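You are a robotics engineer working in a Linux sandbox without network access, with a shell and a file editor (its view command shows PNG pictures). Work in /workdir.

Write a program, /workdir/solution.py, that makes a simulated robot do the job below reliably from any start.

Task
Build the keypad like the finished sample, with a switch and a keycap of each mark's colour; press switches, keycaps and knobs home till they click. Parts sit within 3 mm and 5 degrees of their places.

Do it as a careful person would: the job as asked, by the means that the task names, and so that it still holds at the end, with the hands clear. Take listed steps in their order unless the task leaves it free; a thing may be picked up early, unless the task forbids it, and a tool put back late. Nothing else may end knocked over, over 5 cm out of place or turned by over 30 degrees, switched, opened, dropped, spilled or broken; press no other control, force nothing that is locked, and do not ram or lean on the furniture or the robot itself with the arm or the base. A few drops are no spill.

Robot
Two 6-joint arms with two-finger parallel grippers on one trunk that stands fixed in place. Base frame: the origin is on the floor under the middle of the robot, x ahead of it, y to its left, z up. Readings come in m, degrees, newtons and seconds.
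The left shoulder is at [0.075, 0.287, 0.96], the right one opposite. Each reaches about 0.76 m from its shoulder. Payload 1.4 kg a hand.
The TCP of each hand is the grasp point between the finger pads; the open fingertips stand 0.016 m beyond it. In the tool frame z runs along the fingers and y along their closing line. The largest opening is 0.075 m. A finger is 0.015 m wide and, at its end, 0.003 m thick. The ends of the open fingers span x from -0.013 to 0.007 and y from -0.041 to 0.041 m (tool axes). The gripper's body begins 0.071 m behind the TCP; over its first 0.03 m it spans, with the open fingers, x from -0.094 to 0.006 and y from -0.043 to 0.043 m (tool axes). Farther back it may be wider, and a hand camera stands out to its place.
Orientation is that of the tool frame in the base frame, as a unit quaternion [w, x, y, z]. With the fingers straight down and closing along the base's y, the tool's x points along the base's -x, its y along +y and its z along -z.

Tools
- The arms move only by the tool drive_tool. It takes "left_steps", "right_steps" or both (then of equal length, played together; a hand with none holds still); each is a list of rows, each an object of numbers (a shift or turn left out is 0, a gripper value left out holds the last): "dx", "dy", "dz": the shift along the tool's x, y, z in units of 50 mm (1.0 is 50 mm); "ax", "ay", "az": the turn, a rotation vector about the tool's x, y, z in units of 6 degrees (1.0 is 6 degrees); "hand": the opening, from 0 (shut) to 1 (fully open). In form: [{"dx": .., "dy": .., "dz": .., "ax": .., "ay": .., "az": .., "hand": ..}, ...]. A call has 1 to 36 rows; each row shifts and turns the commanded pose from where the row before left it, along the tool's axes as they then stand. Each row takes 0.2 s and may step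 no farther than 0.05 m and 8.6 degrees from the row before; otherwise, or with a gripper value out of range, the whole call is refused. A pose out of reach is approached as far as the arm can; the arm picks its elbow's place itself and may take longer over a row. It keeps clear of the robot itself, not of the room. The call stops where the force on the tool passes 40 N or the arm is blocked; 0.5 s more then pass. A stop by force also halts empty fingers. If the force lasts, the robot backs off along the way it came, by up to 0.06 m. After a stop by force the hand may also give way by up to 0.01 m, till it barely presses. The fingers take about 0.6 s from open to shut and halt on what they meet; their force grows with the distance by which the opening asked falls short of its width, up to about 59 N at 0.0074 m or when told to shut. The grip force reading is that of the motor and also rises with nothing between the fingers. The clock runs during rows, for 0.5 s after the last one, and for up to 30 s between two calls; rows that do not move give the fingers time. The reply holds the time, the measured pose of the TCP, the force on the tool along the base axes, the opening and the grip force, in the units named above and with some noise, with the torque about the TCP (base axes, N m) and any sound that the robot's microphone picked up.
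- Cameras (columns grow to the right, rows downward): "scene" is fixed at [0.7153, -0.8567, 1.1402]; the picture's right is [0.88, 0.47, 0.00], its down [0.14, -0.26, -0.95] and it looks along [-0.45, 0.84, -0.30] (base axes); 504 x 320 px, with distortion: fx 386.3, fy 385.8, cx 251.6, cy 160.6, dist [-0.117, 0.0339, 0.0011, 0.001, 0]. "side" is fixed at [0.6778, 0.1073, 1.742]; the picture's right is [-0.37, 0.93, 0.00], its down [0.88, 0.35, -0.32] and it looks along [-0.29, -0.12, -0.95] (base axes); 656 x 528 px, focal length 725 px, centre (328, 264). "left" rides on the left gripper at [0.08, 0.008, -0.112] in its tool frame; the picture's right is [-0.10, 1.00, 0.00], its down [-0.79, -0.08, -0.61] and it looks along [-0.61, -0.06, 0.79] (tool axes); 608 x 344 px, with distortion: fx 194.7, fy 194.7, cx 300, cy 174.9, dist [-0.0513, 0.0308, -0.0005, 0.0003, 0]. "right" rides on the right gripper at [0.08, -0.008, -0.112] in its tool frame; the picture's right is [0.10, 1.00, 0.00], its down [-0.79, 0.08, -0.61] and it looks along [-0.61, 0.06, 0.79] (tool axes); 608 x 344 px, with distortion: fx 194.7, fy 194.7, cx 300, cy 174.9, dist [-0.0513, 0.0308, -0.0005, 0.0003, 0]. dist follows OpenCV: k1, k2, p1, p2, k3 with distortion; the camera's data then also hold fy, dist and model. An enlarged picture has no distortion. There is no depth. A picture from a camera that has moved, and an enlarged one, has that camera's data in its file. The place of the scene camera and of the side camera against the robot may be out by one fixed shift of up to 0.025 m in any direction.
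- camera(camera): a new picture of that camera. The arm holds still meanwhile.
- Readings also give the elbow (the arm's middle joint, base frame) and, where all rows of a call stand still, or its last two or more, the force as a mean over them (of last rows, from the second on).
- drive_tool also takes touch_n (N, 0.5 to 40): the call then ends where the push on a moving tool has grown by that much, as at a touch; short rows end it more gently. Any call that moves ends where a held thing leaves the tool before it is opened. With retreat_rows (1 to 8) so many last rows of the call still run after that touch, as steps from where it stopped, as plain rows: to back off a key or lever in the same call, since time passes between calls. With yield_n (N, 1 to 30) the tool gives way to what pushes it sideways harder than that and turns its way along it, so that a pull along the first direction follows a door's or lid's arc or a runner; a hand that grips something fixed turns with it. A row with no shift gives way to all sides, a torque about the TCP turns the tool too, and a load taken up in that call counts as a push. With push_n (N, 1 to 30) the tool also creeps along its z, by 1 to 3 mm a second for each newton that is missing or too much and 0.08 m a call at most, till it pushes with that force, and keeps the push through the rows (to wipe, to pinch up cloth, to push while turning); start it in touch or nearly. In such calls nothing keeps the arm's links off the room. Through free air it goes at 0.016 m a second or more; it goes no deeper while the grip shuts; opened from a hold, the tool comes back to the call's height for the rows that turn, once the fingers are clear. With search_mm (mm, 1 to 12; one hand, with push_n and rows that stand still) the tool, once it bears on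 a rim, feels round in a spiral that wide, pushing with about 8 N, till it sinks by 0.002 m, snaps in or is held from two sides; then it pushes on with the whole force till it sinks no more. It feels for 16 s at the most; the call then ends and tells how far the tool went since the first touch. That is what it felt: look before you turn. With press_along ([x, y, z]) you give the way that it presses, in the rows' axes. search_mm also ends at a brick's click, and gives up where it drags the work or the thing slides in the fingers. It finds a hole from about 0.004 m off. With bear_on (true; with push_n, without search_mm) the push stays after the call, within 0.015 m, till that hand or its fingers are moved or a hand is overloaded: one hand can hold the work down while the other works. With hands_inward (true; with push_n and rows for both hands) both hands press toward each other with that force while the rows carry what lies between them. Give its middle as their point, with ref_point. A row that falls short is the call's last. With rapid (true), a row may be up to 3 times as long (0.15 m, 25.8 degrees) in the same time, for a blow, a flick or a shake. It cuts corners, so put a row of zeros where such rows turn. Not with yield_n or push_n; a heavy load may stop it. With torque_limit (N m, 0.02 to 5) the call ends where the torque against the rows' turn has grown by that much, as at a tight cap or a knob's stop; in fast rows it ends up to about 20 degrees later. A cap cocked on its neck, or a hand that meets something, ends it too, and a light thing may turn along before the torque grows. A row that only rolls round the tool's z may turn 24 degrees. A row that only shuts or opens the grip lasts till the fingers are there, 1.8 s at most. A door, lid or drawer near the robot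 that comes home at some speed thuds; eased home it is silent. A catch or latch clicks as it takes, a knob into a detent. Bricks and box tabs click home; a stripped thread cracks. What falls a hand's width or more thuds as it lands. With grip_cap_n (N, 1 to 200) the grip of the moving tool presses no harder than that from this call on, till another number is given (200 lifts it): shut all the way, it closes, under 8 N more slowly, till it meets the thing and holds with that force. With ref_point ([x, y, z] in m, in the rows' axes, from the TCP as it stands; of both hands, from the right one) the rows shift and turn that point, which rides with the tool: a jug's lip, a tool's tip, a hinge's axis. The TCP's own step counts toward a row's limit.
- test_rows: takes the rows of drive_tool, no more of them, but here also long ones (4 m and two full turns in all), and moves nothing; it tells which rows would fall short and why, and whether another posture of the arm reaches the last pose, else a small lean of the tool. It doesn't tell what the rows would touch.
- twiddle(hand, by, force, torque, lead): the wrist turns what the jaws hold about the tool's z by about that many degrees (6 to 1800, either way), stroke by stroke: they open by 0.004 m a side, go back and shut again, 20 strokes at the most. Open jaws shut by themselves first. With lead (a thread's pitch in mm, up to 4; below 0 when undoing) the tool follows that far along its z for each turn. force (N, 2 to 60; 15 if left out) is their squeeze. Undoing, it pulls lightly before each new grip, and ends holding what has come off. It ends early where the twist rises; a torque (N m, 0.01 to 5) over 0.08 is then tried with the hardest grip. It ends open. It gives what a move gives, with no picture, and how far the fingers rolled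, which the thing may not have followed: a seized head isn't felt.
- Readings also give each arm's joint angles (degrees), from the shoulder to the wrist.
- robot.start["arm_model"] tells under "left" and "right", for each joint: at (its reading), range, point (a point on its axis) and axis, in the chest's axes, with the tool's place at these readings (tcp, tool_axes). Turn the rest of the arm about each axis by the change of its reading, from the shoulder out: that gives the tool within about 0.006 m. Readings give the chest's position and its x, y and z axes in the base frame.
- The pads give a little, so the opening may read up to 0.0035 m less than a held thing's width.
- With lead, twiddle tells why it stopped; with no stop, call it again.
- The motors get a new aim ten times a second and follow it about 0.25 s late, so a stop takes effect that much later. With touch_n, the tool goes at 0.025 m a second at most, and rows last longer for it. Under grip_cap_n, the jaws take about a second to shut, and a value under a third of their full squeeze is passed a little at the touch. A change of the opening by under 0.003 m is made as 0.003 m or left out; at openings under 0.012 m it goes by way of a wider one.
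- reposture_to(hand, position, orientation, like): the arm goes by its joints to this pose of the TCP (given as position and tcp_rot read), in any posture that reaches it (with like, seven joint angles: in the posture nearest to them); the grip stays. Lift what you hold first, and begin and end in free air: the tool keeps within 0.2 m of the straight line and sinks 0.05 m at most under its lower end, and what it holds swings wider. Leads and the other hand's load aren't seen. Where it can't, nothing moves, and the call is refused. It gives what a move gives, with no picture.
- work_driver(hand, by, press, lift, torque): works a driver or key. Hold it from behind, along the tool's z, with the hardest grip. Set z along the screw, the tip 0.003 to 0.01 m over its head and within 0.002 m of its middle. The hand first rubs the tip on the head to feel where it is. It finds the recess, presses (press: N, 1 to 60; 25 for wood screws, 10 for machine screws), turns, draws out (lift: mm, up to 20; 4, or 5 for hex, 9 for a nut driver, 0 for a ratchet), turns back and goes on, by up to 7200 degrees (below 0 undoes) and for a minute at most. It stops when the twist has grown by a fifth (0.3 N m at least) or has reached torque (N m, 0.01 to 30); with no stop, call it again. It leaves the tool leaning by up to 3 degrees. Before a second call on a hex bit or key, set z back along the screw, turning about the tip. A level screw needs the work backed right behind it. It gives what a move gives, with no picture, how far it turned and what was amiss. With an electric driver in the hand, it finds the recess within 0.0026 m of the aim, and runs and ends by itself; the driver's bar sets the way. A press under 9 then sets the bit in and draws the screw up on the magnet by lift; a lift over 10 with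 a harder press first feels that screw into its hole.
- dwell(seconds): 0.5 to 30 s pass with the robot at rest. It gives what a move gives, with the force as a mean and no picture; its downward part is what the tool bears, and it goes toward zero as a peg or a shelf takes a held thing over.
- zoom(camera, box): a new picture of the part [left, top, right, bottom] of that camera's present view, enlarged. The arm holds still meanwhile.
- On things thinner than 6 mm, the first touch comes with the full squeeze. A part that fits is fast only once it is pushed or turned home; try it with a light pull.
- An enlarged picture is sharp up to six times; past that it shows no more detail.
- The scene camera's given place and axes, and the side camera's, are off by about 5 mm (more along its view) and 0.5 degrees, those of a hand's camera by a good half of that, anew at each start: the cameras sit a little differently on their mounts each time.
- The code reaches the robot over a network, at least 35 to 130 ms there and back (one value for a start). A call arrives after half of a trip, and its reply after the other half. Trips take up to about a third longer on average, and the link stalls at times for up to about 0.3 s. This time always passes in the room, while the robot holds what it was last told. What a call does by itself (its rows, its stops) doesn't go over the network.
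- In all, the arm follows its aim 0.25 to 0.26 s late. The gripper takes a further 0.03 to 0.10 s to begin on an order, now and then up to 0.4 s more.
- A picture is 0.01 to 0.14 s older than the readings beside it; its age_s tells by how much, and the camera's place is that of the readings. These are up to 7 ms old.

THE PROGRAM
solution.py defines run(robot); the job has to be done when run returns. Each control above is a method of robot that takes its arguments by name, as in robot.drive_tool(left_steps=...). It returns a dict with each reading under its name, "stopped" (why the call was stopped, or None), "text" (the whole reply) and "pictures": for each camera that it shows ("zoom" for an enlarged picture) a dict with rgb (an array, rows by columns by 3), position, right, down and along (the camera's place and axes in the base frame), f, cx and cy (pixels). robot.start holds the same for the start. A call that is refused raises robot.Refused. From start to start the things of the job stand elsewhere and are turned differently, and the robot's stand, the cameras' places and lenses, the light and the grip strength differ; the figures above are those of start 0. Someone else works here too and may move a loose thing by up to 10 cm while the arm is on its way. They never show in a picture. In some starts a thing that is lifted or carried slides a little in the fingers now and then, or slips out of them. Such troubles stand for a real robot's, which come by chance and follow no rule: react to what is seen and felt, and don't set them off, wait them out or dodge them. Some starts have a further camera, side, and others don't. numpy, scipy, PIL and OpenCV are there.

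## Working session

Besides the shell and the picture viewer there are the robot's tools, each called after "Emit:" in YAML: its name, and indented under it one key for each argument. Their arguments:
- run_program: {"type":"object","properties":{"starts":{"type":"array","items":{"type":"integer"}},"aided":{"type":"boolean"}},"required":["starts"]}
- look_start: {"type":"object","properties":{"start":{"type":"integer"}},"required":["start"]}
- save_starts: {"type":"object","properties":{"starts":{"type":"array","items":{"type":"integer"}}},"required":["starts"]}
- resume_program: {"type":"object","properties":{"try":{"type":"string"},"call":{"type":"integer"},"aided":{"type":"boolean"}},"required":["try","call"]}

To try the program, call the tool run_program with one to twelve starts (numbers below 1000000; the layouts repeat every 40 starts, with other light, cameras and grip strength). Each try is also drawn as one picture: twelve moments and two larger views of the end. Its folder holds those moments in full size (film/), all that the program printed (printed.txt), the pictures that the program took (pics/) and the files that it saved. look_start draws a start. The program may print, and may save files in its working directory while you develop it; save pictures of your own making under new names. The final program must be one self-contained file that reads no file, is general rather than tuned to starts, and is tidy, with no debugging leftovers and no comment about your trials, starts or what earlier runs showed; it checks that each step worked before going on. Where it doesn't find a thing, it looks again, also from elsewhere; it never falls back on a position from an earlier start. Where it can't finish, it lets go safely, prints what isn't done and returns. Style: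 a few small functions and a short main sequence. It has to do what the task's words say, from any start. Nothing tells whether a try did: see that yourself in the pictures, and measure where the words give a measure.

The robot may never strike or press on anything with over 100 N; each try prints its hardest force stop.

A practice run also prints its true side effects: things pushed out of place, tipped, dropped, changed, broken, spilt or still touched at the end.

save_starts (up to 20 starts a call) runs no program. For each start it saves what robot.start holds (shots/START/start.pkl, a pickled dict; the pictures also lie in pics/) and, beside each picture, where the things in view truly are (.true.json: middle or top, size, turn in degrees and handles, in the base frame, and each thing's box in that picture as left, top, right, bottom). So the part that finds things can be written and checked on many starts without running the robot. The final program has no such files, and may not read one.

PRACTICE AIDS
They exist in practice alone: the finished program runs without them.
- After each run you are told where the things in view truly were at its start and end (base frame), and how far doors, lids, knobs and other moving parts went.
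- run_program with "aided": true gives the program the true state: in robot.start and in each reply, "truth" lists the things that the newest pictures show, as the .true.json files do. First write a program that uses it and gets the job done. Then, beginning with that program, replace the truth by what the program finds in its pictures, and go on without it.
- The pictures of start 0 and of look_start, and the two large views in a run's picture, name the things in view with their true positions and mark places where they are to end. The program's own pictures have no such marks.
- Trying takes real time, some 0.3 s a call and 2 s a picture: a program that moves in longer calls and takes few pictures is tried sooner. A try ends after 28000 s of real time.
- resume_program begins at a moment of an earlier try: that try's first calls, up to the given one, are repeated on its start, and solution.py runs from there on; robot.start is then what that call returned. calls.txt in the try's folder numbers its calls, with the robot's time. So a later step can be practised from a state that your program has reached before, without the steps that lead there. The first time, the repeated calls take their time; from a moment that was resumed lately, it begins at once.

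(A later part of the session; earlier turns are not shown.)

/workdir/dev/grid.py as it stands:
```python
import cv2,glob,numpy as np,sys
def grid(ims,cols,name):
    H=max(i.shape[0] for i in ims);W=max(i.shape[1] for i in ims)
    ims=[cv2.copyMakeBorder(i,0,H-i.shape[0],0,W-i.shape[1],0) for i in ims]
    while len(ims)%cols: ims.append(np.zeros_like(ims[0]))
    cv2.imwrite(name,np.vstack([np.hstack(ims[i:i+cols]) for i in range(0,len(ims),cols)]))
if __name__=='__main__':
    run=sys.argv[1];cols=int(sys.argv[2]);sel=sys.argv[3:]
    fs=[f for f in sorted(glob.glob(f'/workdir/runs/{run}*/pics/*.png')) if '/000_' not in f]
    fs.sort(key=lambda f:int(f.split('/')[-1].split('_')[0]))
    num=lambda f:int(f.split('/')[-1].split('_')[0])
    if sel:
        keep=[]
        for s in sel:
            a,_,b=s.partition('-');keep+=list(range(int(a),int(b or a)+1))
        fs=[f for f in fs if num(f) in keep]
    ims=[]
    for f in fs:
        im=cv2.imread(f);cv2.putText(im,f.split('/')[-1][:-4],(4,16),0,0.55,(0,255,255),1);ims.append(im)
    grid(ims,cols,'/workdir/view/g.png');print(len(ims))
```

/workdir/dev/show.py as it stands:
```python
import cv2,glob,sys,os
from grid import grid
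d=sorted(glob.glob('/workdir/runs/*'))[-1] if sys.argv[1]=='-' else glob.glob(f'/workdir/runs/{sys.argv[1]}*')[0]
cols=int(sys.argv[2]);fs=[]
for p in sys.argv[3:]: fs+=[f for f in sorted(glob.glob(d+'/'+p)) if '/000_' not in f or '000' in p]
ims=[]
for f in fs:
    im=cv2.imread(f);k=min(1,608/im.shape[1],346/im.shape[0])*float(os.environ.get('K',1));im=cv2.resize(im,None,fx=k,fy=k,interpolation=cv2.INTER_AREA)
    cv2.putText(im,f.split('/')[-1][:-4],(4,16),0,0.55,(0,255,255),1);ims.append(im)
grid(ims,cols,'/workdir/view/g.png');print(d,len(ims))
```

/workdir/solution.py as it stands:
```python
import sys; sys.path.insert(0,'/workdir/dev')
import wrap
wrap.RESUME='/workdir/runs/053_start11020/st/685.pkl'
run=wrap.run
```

```bash
cd /workdir; sed -n 286,375p runs/053_start9033/log.txt | cut -c1-210; echo; echo ------; sed -n 228,312p runs/053_start11033/log.txt | cut -c1-210
```

```text
  heard snap
   press 9
   see v168  case q0.46 lean 0.4 agree 4
  inspect v169 True q0.81
#### step 8 call 529
== blue keycap t=946.2 real 539
  scan v170 8 []
  plan w18 blue keycap right cost 14.8  tilt 44 from <[611.3 -54.4 748.3] [-0.9  1.9 61.4]> q0.49 to <[ 530. -170.  750.] [0. 0. 0.]> STOP-OVER
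   take v171 q0.38 tip [-2.8  2.2 21.9] lean 3.1
!! blue keycap: it is not where it was seen
== blue keycap t=962.2 real 547
  scan v172 8 [(('keycap', 'blue'), False, <[619.7 -35.3 743.8] [ 0.2 -0.7 60.1]>, np.float64(0.69))]
  scan v173 8 [(('keycap', 'blue'), 4, <[611.7 -50.7 739.8] [  -2.6    0.2 -120.1]>, 0.61)]
  plan w18 blue keycap right cost 15.8 TOPPLED4 tilt 44 from <[611.7 -50.7 739.8] [  -2.6    0.2 -120.1]> q0.61 to <[ 530.  -170.   755.4] [ 49.8 -49.8  79.7]> STOP-OVER
!! blue keycap: it is not where it was seen
== blue keycap t=981.9 real 567
  scan v174 8 [(('keycap', 'blue'), False, <[620.2 -35.8 743.7] [-0.2 -0.5 55.3]>, np.float64(0.69))]
  scan v175 8 [(('keycap', 'blue'), False, <[609.9 -52.9 747.3] [-0.6  2.5 57.9]>, 0.54)]
  plan w18 blue keycap right cost 21.9  tilt 44 from <[609.9 -52.9 747.3] [-0.6  2.5 57.9]> q0.54 to <[ 530. -170.  750.] [0. 0. 0.]> STOP-OVER
   take v176 q0.38 tip [-2.1  2.2 23. ] lean 2.1
   take v177 q0.43 tip [1.6 1.2 2.6] lean 3.6
   take v178 q0.45 tip [-9.7  4.3  0.9] lean 2.8
   take v179 q0.59 tip [-5.5  1.9  0.6] lean 2.1
   take v180 q0.91 tip [-10.9  -6.5  18.1] lean 0.6
!! blue keycap: it is not where it was seen
== blue keycap t=1016.3 real 588
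  scan v181 15 [(('keycap', 'blue'), False, <[621.2   8.4 751. ] [ 0.6 -0.6  6.7]>, np.float64(0.38)), (('keycap', 'blue'), 4, <[615.5 -26.6 759.6] [  4.    0.1 169.3]>, np.float64(0.53))]
  scan v182 11 []
  scan v183 17 [(('keycap', 'blue'), 4, <[617.6 -37.4 751.1] [ 4.6 -4.2 92. ]>, np.float64(0.56)), (('keycap', 'blue'), False, <[623.2   3.2 749.4] [ 4.2 -7.6  1.2]>, np.float64(0.53))]
  scan v184 15 [(('keycap', 'blue'), False, <[622.2 -34.5 742. ] [-0.7 -0.9 57. ]>, 0.95)]
  scan v185 15 [(('keycap', 'blue'), False, <[622.4 -30.5 745.8] [-0.8 -1.  57.2]>, 0.73)]
  plan w18 blue keycap left cost 33.9  tilt 44 from <[622.4 -30.5 745.8] [  0.1  -1.2 -32.8]> q0.73 to <[-9.5  0.  20.4] [  0.   0. 180.]> 
   take v186 q0.76 tip [-0.5  2.6 18. ] lean 0.4
   take v187 q0.72 tip [-0.7  2.7  3.8] lean 0.5
   take v188 q0.72 tip [-0.4 -1.2  2.6] lean 0.2
  gripped 16.5 lag [-3.5 -1.4 -3.1]
   see v189 W case q0.76 lean 1.5 agree 5 held q0.84/0.81 d[0.3 0.  1. ] rel <[ 3.2 -6.5 24. ] [-0.3 -0.2  1. ]> rim 4.2
   see v190  case q0.48 lean 1.4 agree 3 held q0.86/0.82/0.83/0.51/0.56/0.46 d[0.2 0.1 1. ] rel <[-0.4  0.2 18.6] [-0.1 -0.1  0.3]> rim 4.2
   see v191  case q0.50 lean 1.5 agree 3 held q0.86/0.84/0.84/0.52/0.54/0.47 d[0.1 0.1 0.9] rel <[0.8 0.2 8.5] [ 0.  -0.   0.1]> rim 4.2
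   see v192  case q0.47 lean 1.3 agree 5 held q0.83/0.86/0.87/0.53/0.57/0.46 d[0.1 0.1 0.9] rel <[-0.5 -0.5  1.6] [-0.   0.3 -0.3]> rim 4.2
  heard snap
   press 9
   see v193  case q0.43 lean 1.3 agree 5
  inspect v194 True q0.84
#### step 9 call 598
site <[440. 270. 752.] [  0.    0.  106.2]> case <[462.9 -60.4 750.8] [  -1.3    1.6 -178.8]> t=1097.9
  scan v195 13 []
site <[440. 270. 752.] [  0.    0.  106.2]> case <[462.9 -60.4 750.8] [  -1.3    1.6 -178.8]> t=1102.4
   see v196 W case q0.78 lean 0.0 agree 3
  plan w6 grey case left cost 3.5  tilt 15 from <[386.6 -63.9 752.8] [  0.    0.  -14.6]> q1.00 to <[418.8 343.  752. ] [  0.    0.  -88.8]> STOP-OVER
   take v197 q0.78 tip [-5.7  2.1 30.7] lean 0.8
   take v198 q0.80 tip [-4.5 -0.2 18.9] lean 1.1
  gripped 5.2 lag [-3.5 -2.6 -1.5]
   carried v199 [0.84] <[374.1 -55.  783.1] [  2.    5.2 -15.3]>
   carried v200 [0.61] <[415.1 348.7 809.8] [  0.6   2.4 -88.3]>
   see v201 W case q0.74 lean 0.0 agree 6
site None case <[436.3 279.3 751.1] [ -0.    0.  105.5]> t=1135.7
== yellow keycap t=1135.7 real 680
  scan v202 12 []
  plan w18 yellow keycap right cost 5.4  tilt 40 from <[570.4  -3.7 757.2] [ 0.6 -1.  -0.1]> q0.51 to <[400.  70. 750.] [0. 0. 0.]> STOP-OVER
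!! yellow keycap: it is not where it was seen
== yellow keycap t=1152.7 real 688
  scan v203 11 []
  scan v204 12 [(('keycap', 'yellow'), False, <[ 482.6 -171.9  747.9] [ 0.5 -0.6  1.4]>, np.float64(0.76))]
  scan v205 11 [(('keycap', 'yellow'), False, <[ 481.1 -170.3  747.4] [ 0.3 -1.9  0.3]>, np.float64(0.8))]
  plan w18 yellow keycap right cost 3.7  tilt 16 from <[ 481.1 -170.3  747.4] [ 0.3 -1.9  0.3]> q0.80 to <[400.  70. 750.] [ 0.  0. 60.]> STOP-OVER
   take v206 q0.88 tip [-4.5  1.4 16.1] lean 1.3
   take v207 q0.91 tip [-2.8 -1.6  1.7] lean 1.1
   take v208 q0.89 tip [-4.6 -1.1  3.1] lean 1.3
  gripped 16.4 lag [-1.2  2.4 -5.2]
  scan v209 11 [(('keycap', 'yellow'), False, <[398.3  83.8 754.7] [-0.8 -0.5 57.2]>, np.float64(0.83))]
  plan w18 yellow keycap left cost 0.0  tilt 0 from <[398.3  83.8 754.7] [ -0.2  -0.9 -32.8]> q0.83 to <[ 9.5  0.  20.4] [0. 0. 0.]> 
   take v210 q0.83 tip [-4.6  0.3 22.5] lean 1.8
   take v211 q0.94 tip [-4.6  1.1  3.2] lean 1.6
   take v212 q0.95 tip [-5.7 -0.2  1.4] lean 1.6
   take v213 q0.93 tip [-6.8  0.3  2. ] lean 1.6
   take v214 q0.95 tip [-5.  -1.1  3.8] lean 1.6
   take v215 q0.93 tip [-4.6  0.3  1.6] lean 1.5
!! yellow keycap: the hand does not get round it
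== yellow keycap t=1224.4 real 725
  scan v216 11 [(('keycap', 'yellow'), False, <[397.3  86.1 752.6] [-0.3 -1.1 57.2]>, np.float64(0.85))]
  scan v217 11 [(('keycap', 'yellow'), False, <[394.4  81.2 751.7] [ 0.8  0.1 56.8]>, np.float64(0.71))]
  plan w18 yellow keycap left cost 0.0  tilt 0 from <[394.4  81.2 751.7] [ 0.8  0.1 56.8]> q0.71 to <[ 9.5  0.  20.4] [0. 0. 0.]> 
   take v218 q0.90 tip [-4.   1.7 19.7] lean 1.2
   take v219 q0.89 tip [-4.5  0.9  2.3] lean 1.1
  gripped 16.5 lag [-4.2 -2.8 -1.7]
   see v220 W case q0.78 lean 0.0 agree 4 held q0.65/0.82 d[ 0.6 -0.   0.3] rel <[ 2.  -4.  33.5] [ 0.   0.3 -0.8]> rim 4.2
   see v221  case q0.50 lean 1.4 agree 3 held q0.84/0.88/0.88/0.58/0.57/0.52 d[ 0.7  0.1 -0. ] rel <[ 0.4  0.  18.8] [-1.3 -0.6 -0.1]> rim 4.2
   see v222  case q0.47 lean 1.5 agree 2 held q0.83/0.89/0.89/0.56/0.54/0.48 d[0.6 0.1 0. ] rel <[ 2.  -0.5  7.7] [-0.1 -0.3  0.4]> rim 4.2
   see v223  case q0.48 lean 1.6 agree 3 held q0.91/0.88/0.88/0.55/0.54/0.49 d[0.6 0.1 0. ] rel <[-0.9  0.2  1.9] [-0.2  0.1  0. ]> rim 4.2

------
#### step 7 call 379
== red keycap t=660.5 real 417
  scan v129 8 []
  plan w18 red keycap right cost 11.2  tilt 40 from <[ 651.  -128.1  743.6] [ 0.4  0.  -4.5]> q0.78 to <[400. -60. 750.] [  0.   0. -30.]> STOP-OVER
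   take v130 q0.86 tip [-4.1  2.7 22.7] lean 0.7
   take v131 q0.80 tip [-6.2  0.1  1.5] lean 0.6
   take v132 q0.82 tip [-5.5  2.   4.5] lean 0.6
   take v133 q0.83 tip [-4.4 -2.7  1.9] lean 0.6
   take v134 q0.78 tip [-3.9 -1.5  1.4] lean 0.6
   take v135 q0.83 tip [-5.4  0.9  4.2] lean 0.6
!! red keycap: the fingers missed it
== red keycap t=699.3 real 432
  scan v136 8 [(('keycap', 'red'), False, <[ 655.1 -125.2  746.1] [-0.2 -0.3 55.6]>, np.float64(0.56))]
  scan v137 8 [(('keycap', 'red'), False, <[ 663.9 -122.8  743.1] [ 0.7 -0.3 65.8]>, 0.95)]
  plan w25 red keycap right cost 35.1  tilt 40 from <[ 663.9 -122.8  743.1] [  0.6   0.3 -24.1]> q0.95 to <[400. -60. 750.] [  0.   0. -90.]> STOP-OVER
   take v138 q0.88 tip [-1.   0.9 17.6] lean 1.1
   take v139 q0.80 tip [-1.2 -0.4  3.6] lean 0.9
   take v140 q0.80 tip [-0.7  1.2  4.1] lean 1.1
   take v141 q0.78 tip [ 0.5 -0.9  5. ] lean 1.0
  STOP stopped in row 1 (right hand): the force on the tool passed its limit at 40 N (the readings are from after the stop); the commanded pose is now the measured one
   take v142 q0.78 tip [-2.3 -1.4  2.2] lean 1.0
  gripped 16.0 lag [-0.4 -1.4 -5.1]
  scan v143 7 []
  scan v144 7 []
  scan v145 7 []
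  scan v146 7 []
  scan v147 8 [(('keycap', 'red'), False, <[ 669.1 -125.6  748.8] [-0.1  0.  81.3]>, np.float64(0.38))]
  scan v148 8 [(('keycap', 'red'), False, <[ 669.1 -125.6  748.8] [-0.1  0.  81.3]>, np.float64(0.38))]
  scan v149 8 [(('keycap', 'red'), False, <[ 666.7 -127.   752.2] [-0.  -0.3 80.6]>, np.float64(0.43))]
  scan v150 8 [(('keycap', 'red'), False, <[ 666.7 -127.   752.2] [-0.  -0.3 80.6]>, np.float64(0.43))]
  scan v151 9 [(('keycap', 'red'), False, <[ 658.6 -122.   751.6] [-0.3  0.  80. ]>, np.float64(0.44)), (('keycap', 'red'), 4, <[ 718.7 -123.4  755.6] [   0.9   -0.4 -144.6]>, np.float64(0.23))]
  scan v152 9 [(('keycap', 'red'), False, <[ 658.6 -122.   751.6] [-0.3  0.  80. ]>, np.float64(0.44)), (('keycap', 'red'), 4, <[ 718.7 -123.4  755.6] [   0.9   -0.4 -144.6]>, np.float64(0.23))]
  scan v153 10 [(('keycap', 'red'), False, <[ 658.6 -122.   751.6] [-0.3  0.  80. ]>, np.float64(0.44)), (('keycap', 'red'), 4, <[ 718.7 -123.4  755.6] [   0.9   -0.4 -144.6]>, np.float64(0.23)), (('keycap', 'r
  scan v154 10 [(('keycap', 'red'), False, <[ 658.6 -122.   751.6] [-0.3  0.  80. ]>, np.float64(0.44)), (('keycap', 'red'), 4, <[ 718.7 -123.4  755.6] [   0.9   -0.4 -144.6]>, np.float64(0.23)), (('keycap', 'r
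  scan v155 10 [(('keycap', 'red'), 4, <[ 718.7 -123.4  755.6] [   0.9   -0.4 -144.6]>, np.float64(0.23)), (('keycap', 'red'), 4, <[721.4 -85.8 747.3] [-0.4  1.8 18.6]>, np.float64(0.28)), (('keycap', 'red'), F
  scan v156 8 [(('keycap', 'red'), False, <[ 677.7 -119.4  742.9] [ 0.3 -0.3 81.1]>, np.float64(0.84))]
  plan w18 red keycap right cost 40.4  tilt 44 from <[ 677.7 -119.4  742.9] [ 0.4  0.1 -8.9]> q0.84 to <[400.  70. 750.] [0. 0. 0.]> STOP-OVER
   take v157 q0.79 tip [-8.5  0.6 19.7] lean 0.9
   take v158 q0.79 tip [-4.7 -1.6  4.4] lean 0.8
   take v159 q0.80 tip [-4.7 -0.1  0.7] lean 0.8
   take v160 q0.78 tip [-5.  -0.7  3.3] lean 0.8
  gripped 16.3 lag [ 0.  -0.9 -5.1]
  STOP stopped in row 16 (right hand): the arm was blocked; the commanded pose is now the measured one
  scan v161 8 [(('keycap', 'red'), False, <[401.8  95.3 753.9] [-0.2 -0.6 -1.5]>, np.float64(0.69))]
  plan w18 red keycap left cost 0.0  tilt 0 from <[401.8  95.3 753.9] [-0.2 -0.6 -1.5]> q0.69 to <[-28.6   0.   20.4] [0. 0. 0.]> 
   take v162 q0.82 tip [-2.4  2.1 22. ] lean 1.1
   take v163 q0.84 tip [-5.7  1.1  3.2] lean 1.6
  gripped 16.3 lag [-1.2 -1.4 -1.3]
   see v164 W case q0.77 lean 0.0 agree 4 held q0.92/0.78 d[0.7 0.2 0.4] rel <[ 1.3 -2.2 27.3] [-0.4 -0.5 -0.2]> rim 4.2
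   see v165  case q0.45 lean 0.4 agree 3 held q0.89/0.82/0.81/0.49/0.50/0.42 d[0.6 0.1 0.4] rel <[-0.  -0.2 17.8] [0.3 0.1 0.2]> rim 4.2
   see v166  case q0.45 lean 0.5 agree 2 held q0.89/0.81/0.81/0.46/0.49/0.42 d[0.6 0.1 0.4] rel <[-0.5  0.1 10.1] [-0.2  0.   0.2]> rim 4.2
   see v167  case q0.41 lean 0.4 agree 3 held q0.89/0.78/0.79/0.44/0.47/0.42 d[0.7 0.1 0.3] rel <[-0.1 -0.1  1.6] [0.1 0.3 0.1]> rim 4.2
  heard snap
   press 9
   see v168  case q0.39 lean 0.7 agree 4
  inspect v169 True q0.80
#### step 8 call 503
== blue keycap t=945.3 real 594
  scan v170 6 []
  scan v171 7 []
  scan v172 6 []
  scan v173 7 []
  scan v174 7 []
  scan v175 7 []
  plan w18 blue keycap right cost 8.1  tilt 44 from <[607.5 -53.1 747.2] [-0.5  0.9 55.1]> q0.56 to <[400. -70. 750.] [  0.   0. -30.]> STOP-OVER
   take v176 q0.40 tip [ 2.6  0.2 32.5] lean 1.4
   take v177 q0.51 tip [-1.6  0.9  7.3] lean 1.9
   take v178 q0.50 tip [4.4 1.8 1.7] lean 1.4
   take v179 q0.45 tip [2.  0.6 3.2] lean 2.7
!! blue keycap: the fingers missed it
== blue keycap t=1004.4 real 630
  scan v180 7 [(('keycap', 'blue'), False, <[617.8 -36.1 744.6] [-0.3 -0.6 55.7]>, np.float64(0.65))]
  scan v181 7 [(('keycap', 'blue'), 4, <[610.6 -52.3 740. ] [  -8.7   -4.1 -123.6]>, 0.51)]
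  plan w18 blue keycap right cost 36.5 TOPPLED4 tilt 44 from <[610.6 -52.3 740. ] [  -8.7   -4.1 -123.6]> q0.51 to <[410.  -80.  755.4] [-33.4 -57.8 -53.4]> STOP-OVER
!! blue keycap: it is not where it was seen
== blue keycap t=1023.5 real 646
  scan v182 9 [(('keycap', 'blue'), False, <[682.1 -13.5 755. ] [ -2.8 -12.6  63.4]>, np.float64(0.44))]
  scan v183 10 [(('keycap', 'blue'), False, <[682.1 -13.5 755. ] [ -2.8 -12.6  63.4]>, np.float64(0.44)), (('keycap', 'blue'), False, <[614.2 -37.9 748.8] [-0.  -0.5 62.6]>, np.float64(0.51))]
  scan v184 9 [(('keycap', 'blue'), False, <[620.8 -29.1 747. ] [-0.3 -0.9 57. ]>, 0.89)]
  plan w18 blue keycap left cost 15.8  tilt 44 from <[620.8 -29.1 747. ] [  0.5  -0.8 -33. ]> q0.89 to <[400. -60. 750.] [  0.   0. -60.]> STOP-OVER
   take v185 q0.87 tip [-6.5  1.5 24. ] lean 1.0
   take v186 q0.77 tip [-3.1  0.8  4.3] lean 1.0
   take v187 q0.77 tip [-5.9 -0.7  1.3] lean 1.0
   take v188 q0.75 tip [-4.5  2.2  1.4] lean 1.0
   take v189 q0.79 tip [-3.8 -0.6  5.7] lean 0.9
```

```bash
cd /workdir/dev; K=0.75 python3 show.py 053_start11033 3 'v175*' 'v176*' 'v177*' 'v178*' 'v179*' 'v181*'
```

```text
Traceback (most recent call last):
  File "/workdir/dev/show.py", line 8, in <module>
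    im=cv2.imread(f);k=min(1,608/im.shape[1],346/im.shape[0])*float(os.environ.get('K',1));im=cv2.resize(im,None,fx=k,fy=k,interpolation=cv2.INTER_AREA)
                                 ^^^^^^^^
AttributeError: 'NoneType' object has no attribute 'shape'
```

View /workdir/view/g.png

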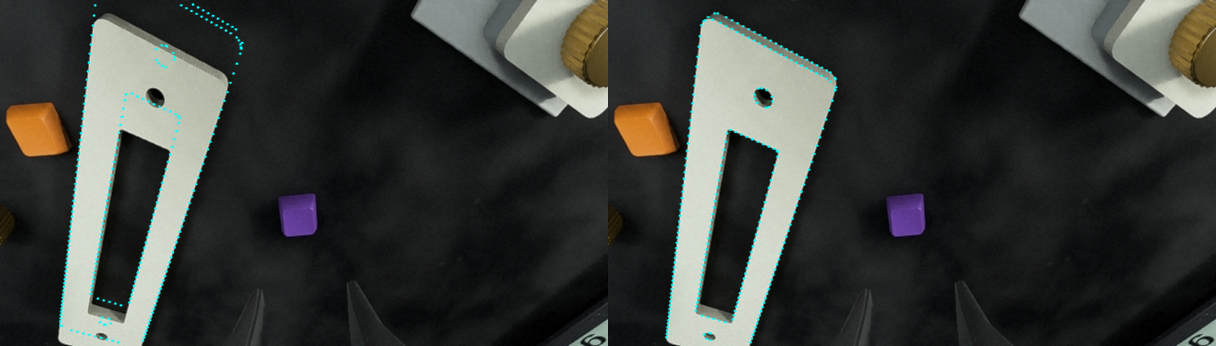

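```bash
cd /workdir/dev; K=0.75 python3 show.py 053_start11033 3 'v175*jpg' 'v176*jpg' 'v177*jpg' 'v178*jpg' 'v179*jpg' 'v181*jpg'
```

```text
/workdir/runs/053_start11033 6
```

View /workdir/view/g.png

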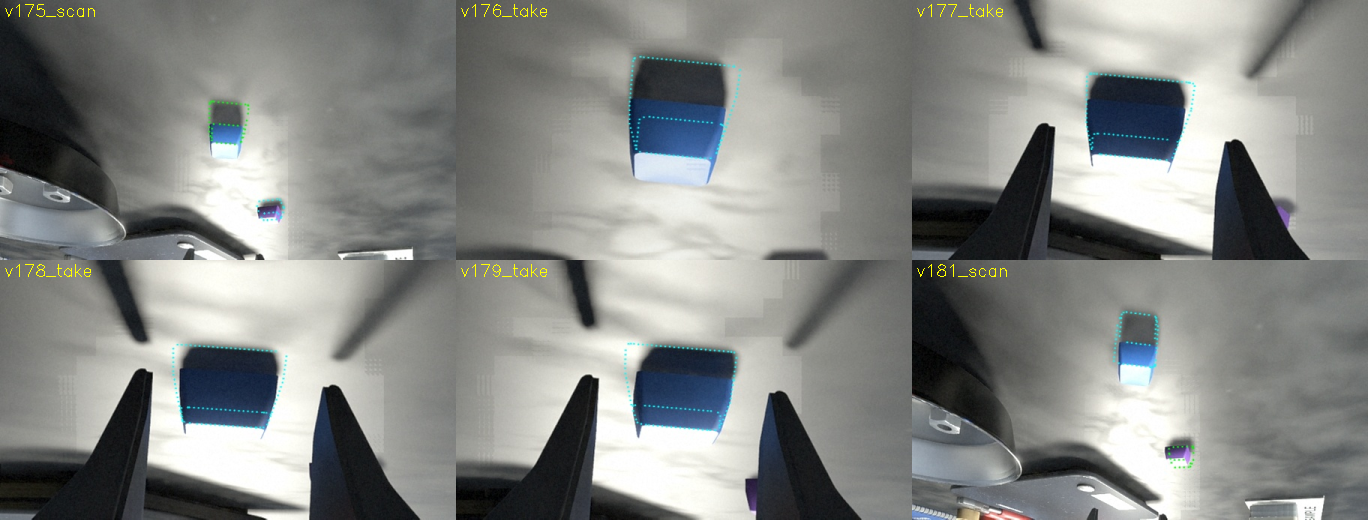

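```bash
cd /workdir; cp dev/prog.py dev/prog_055.py; rm -rf dev/src_055; cp -r dev/src dev/src_055; cp dev/prog.py solution.py; wc -l solution.py
```

```text
1771 solution.py
```

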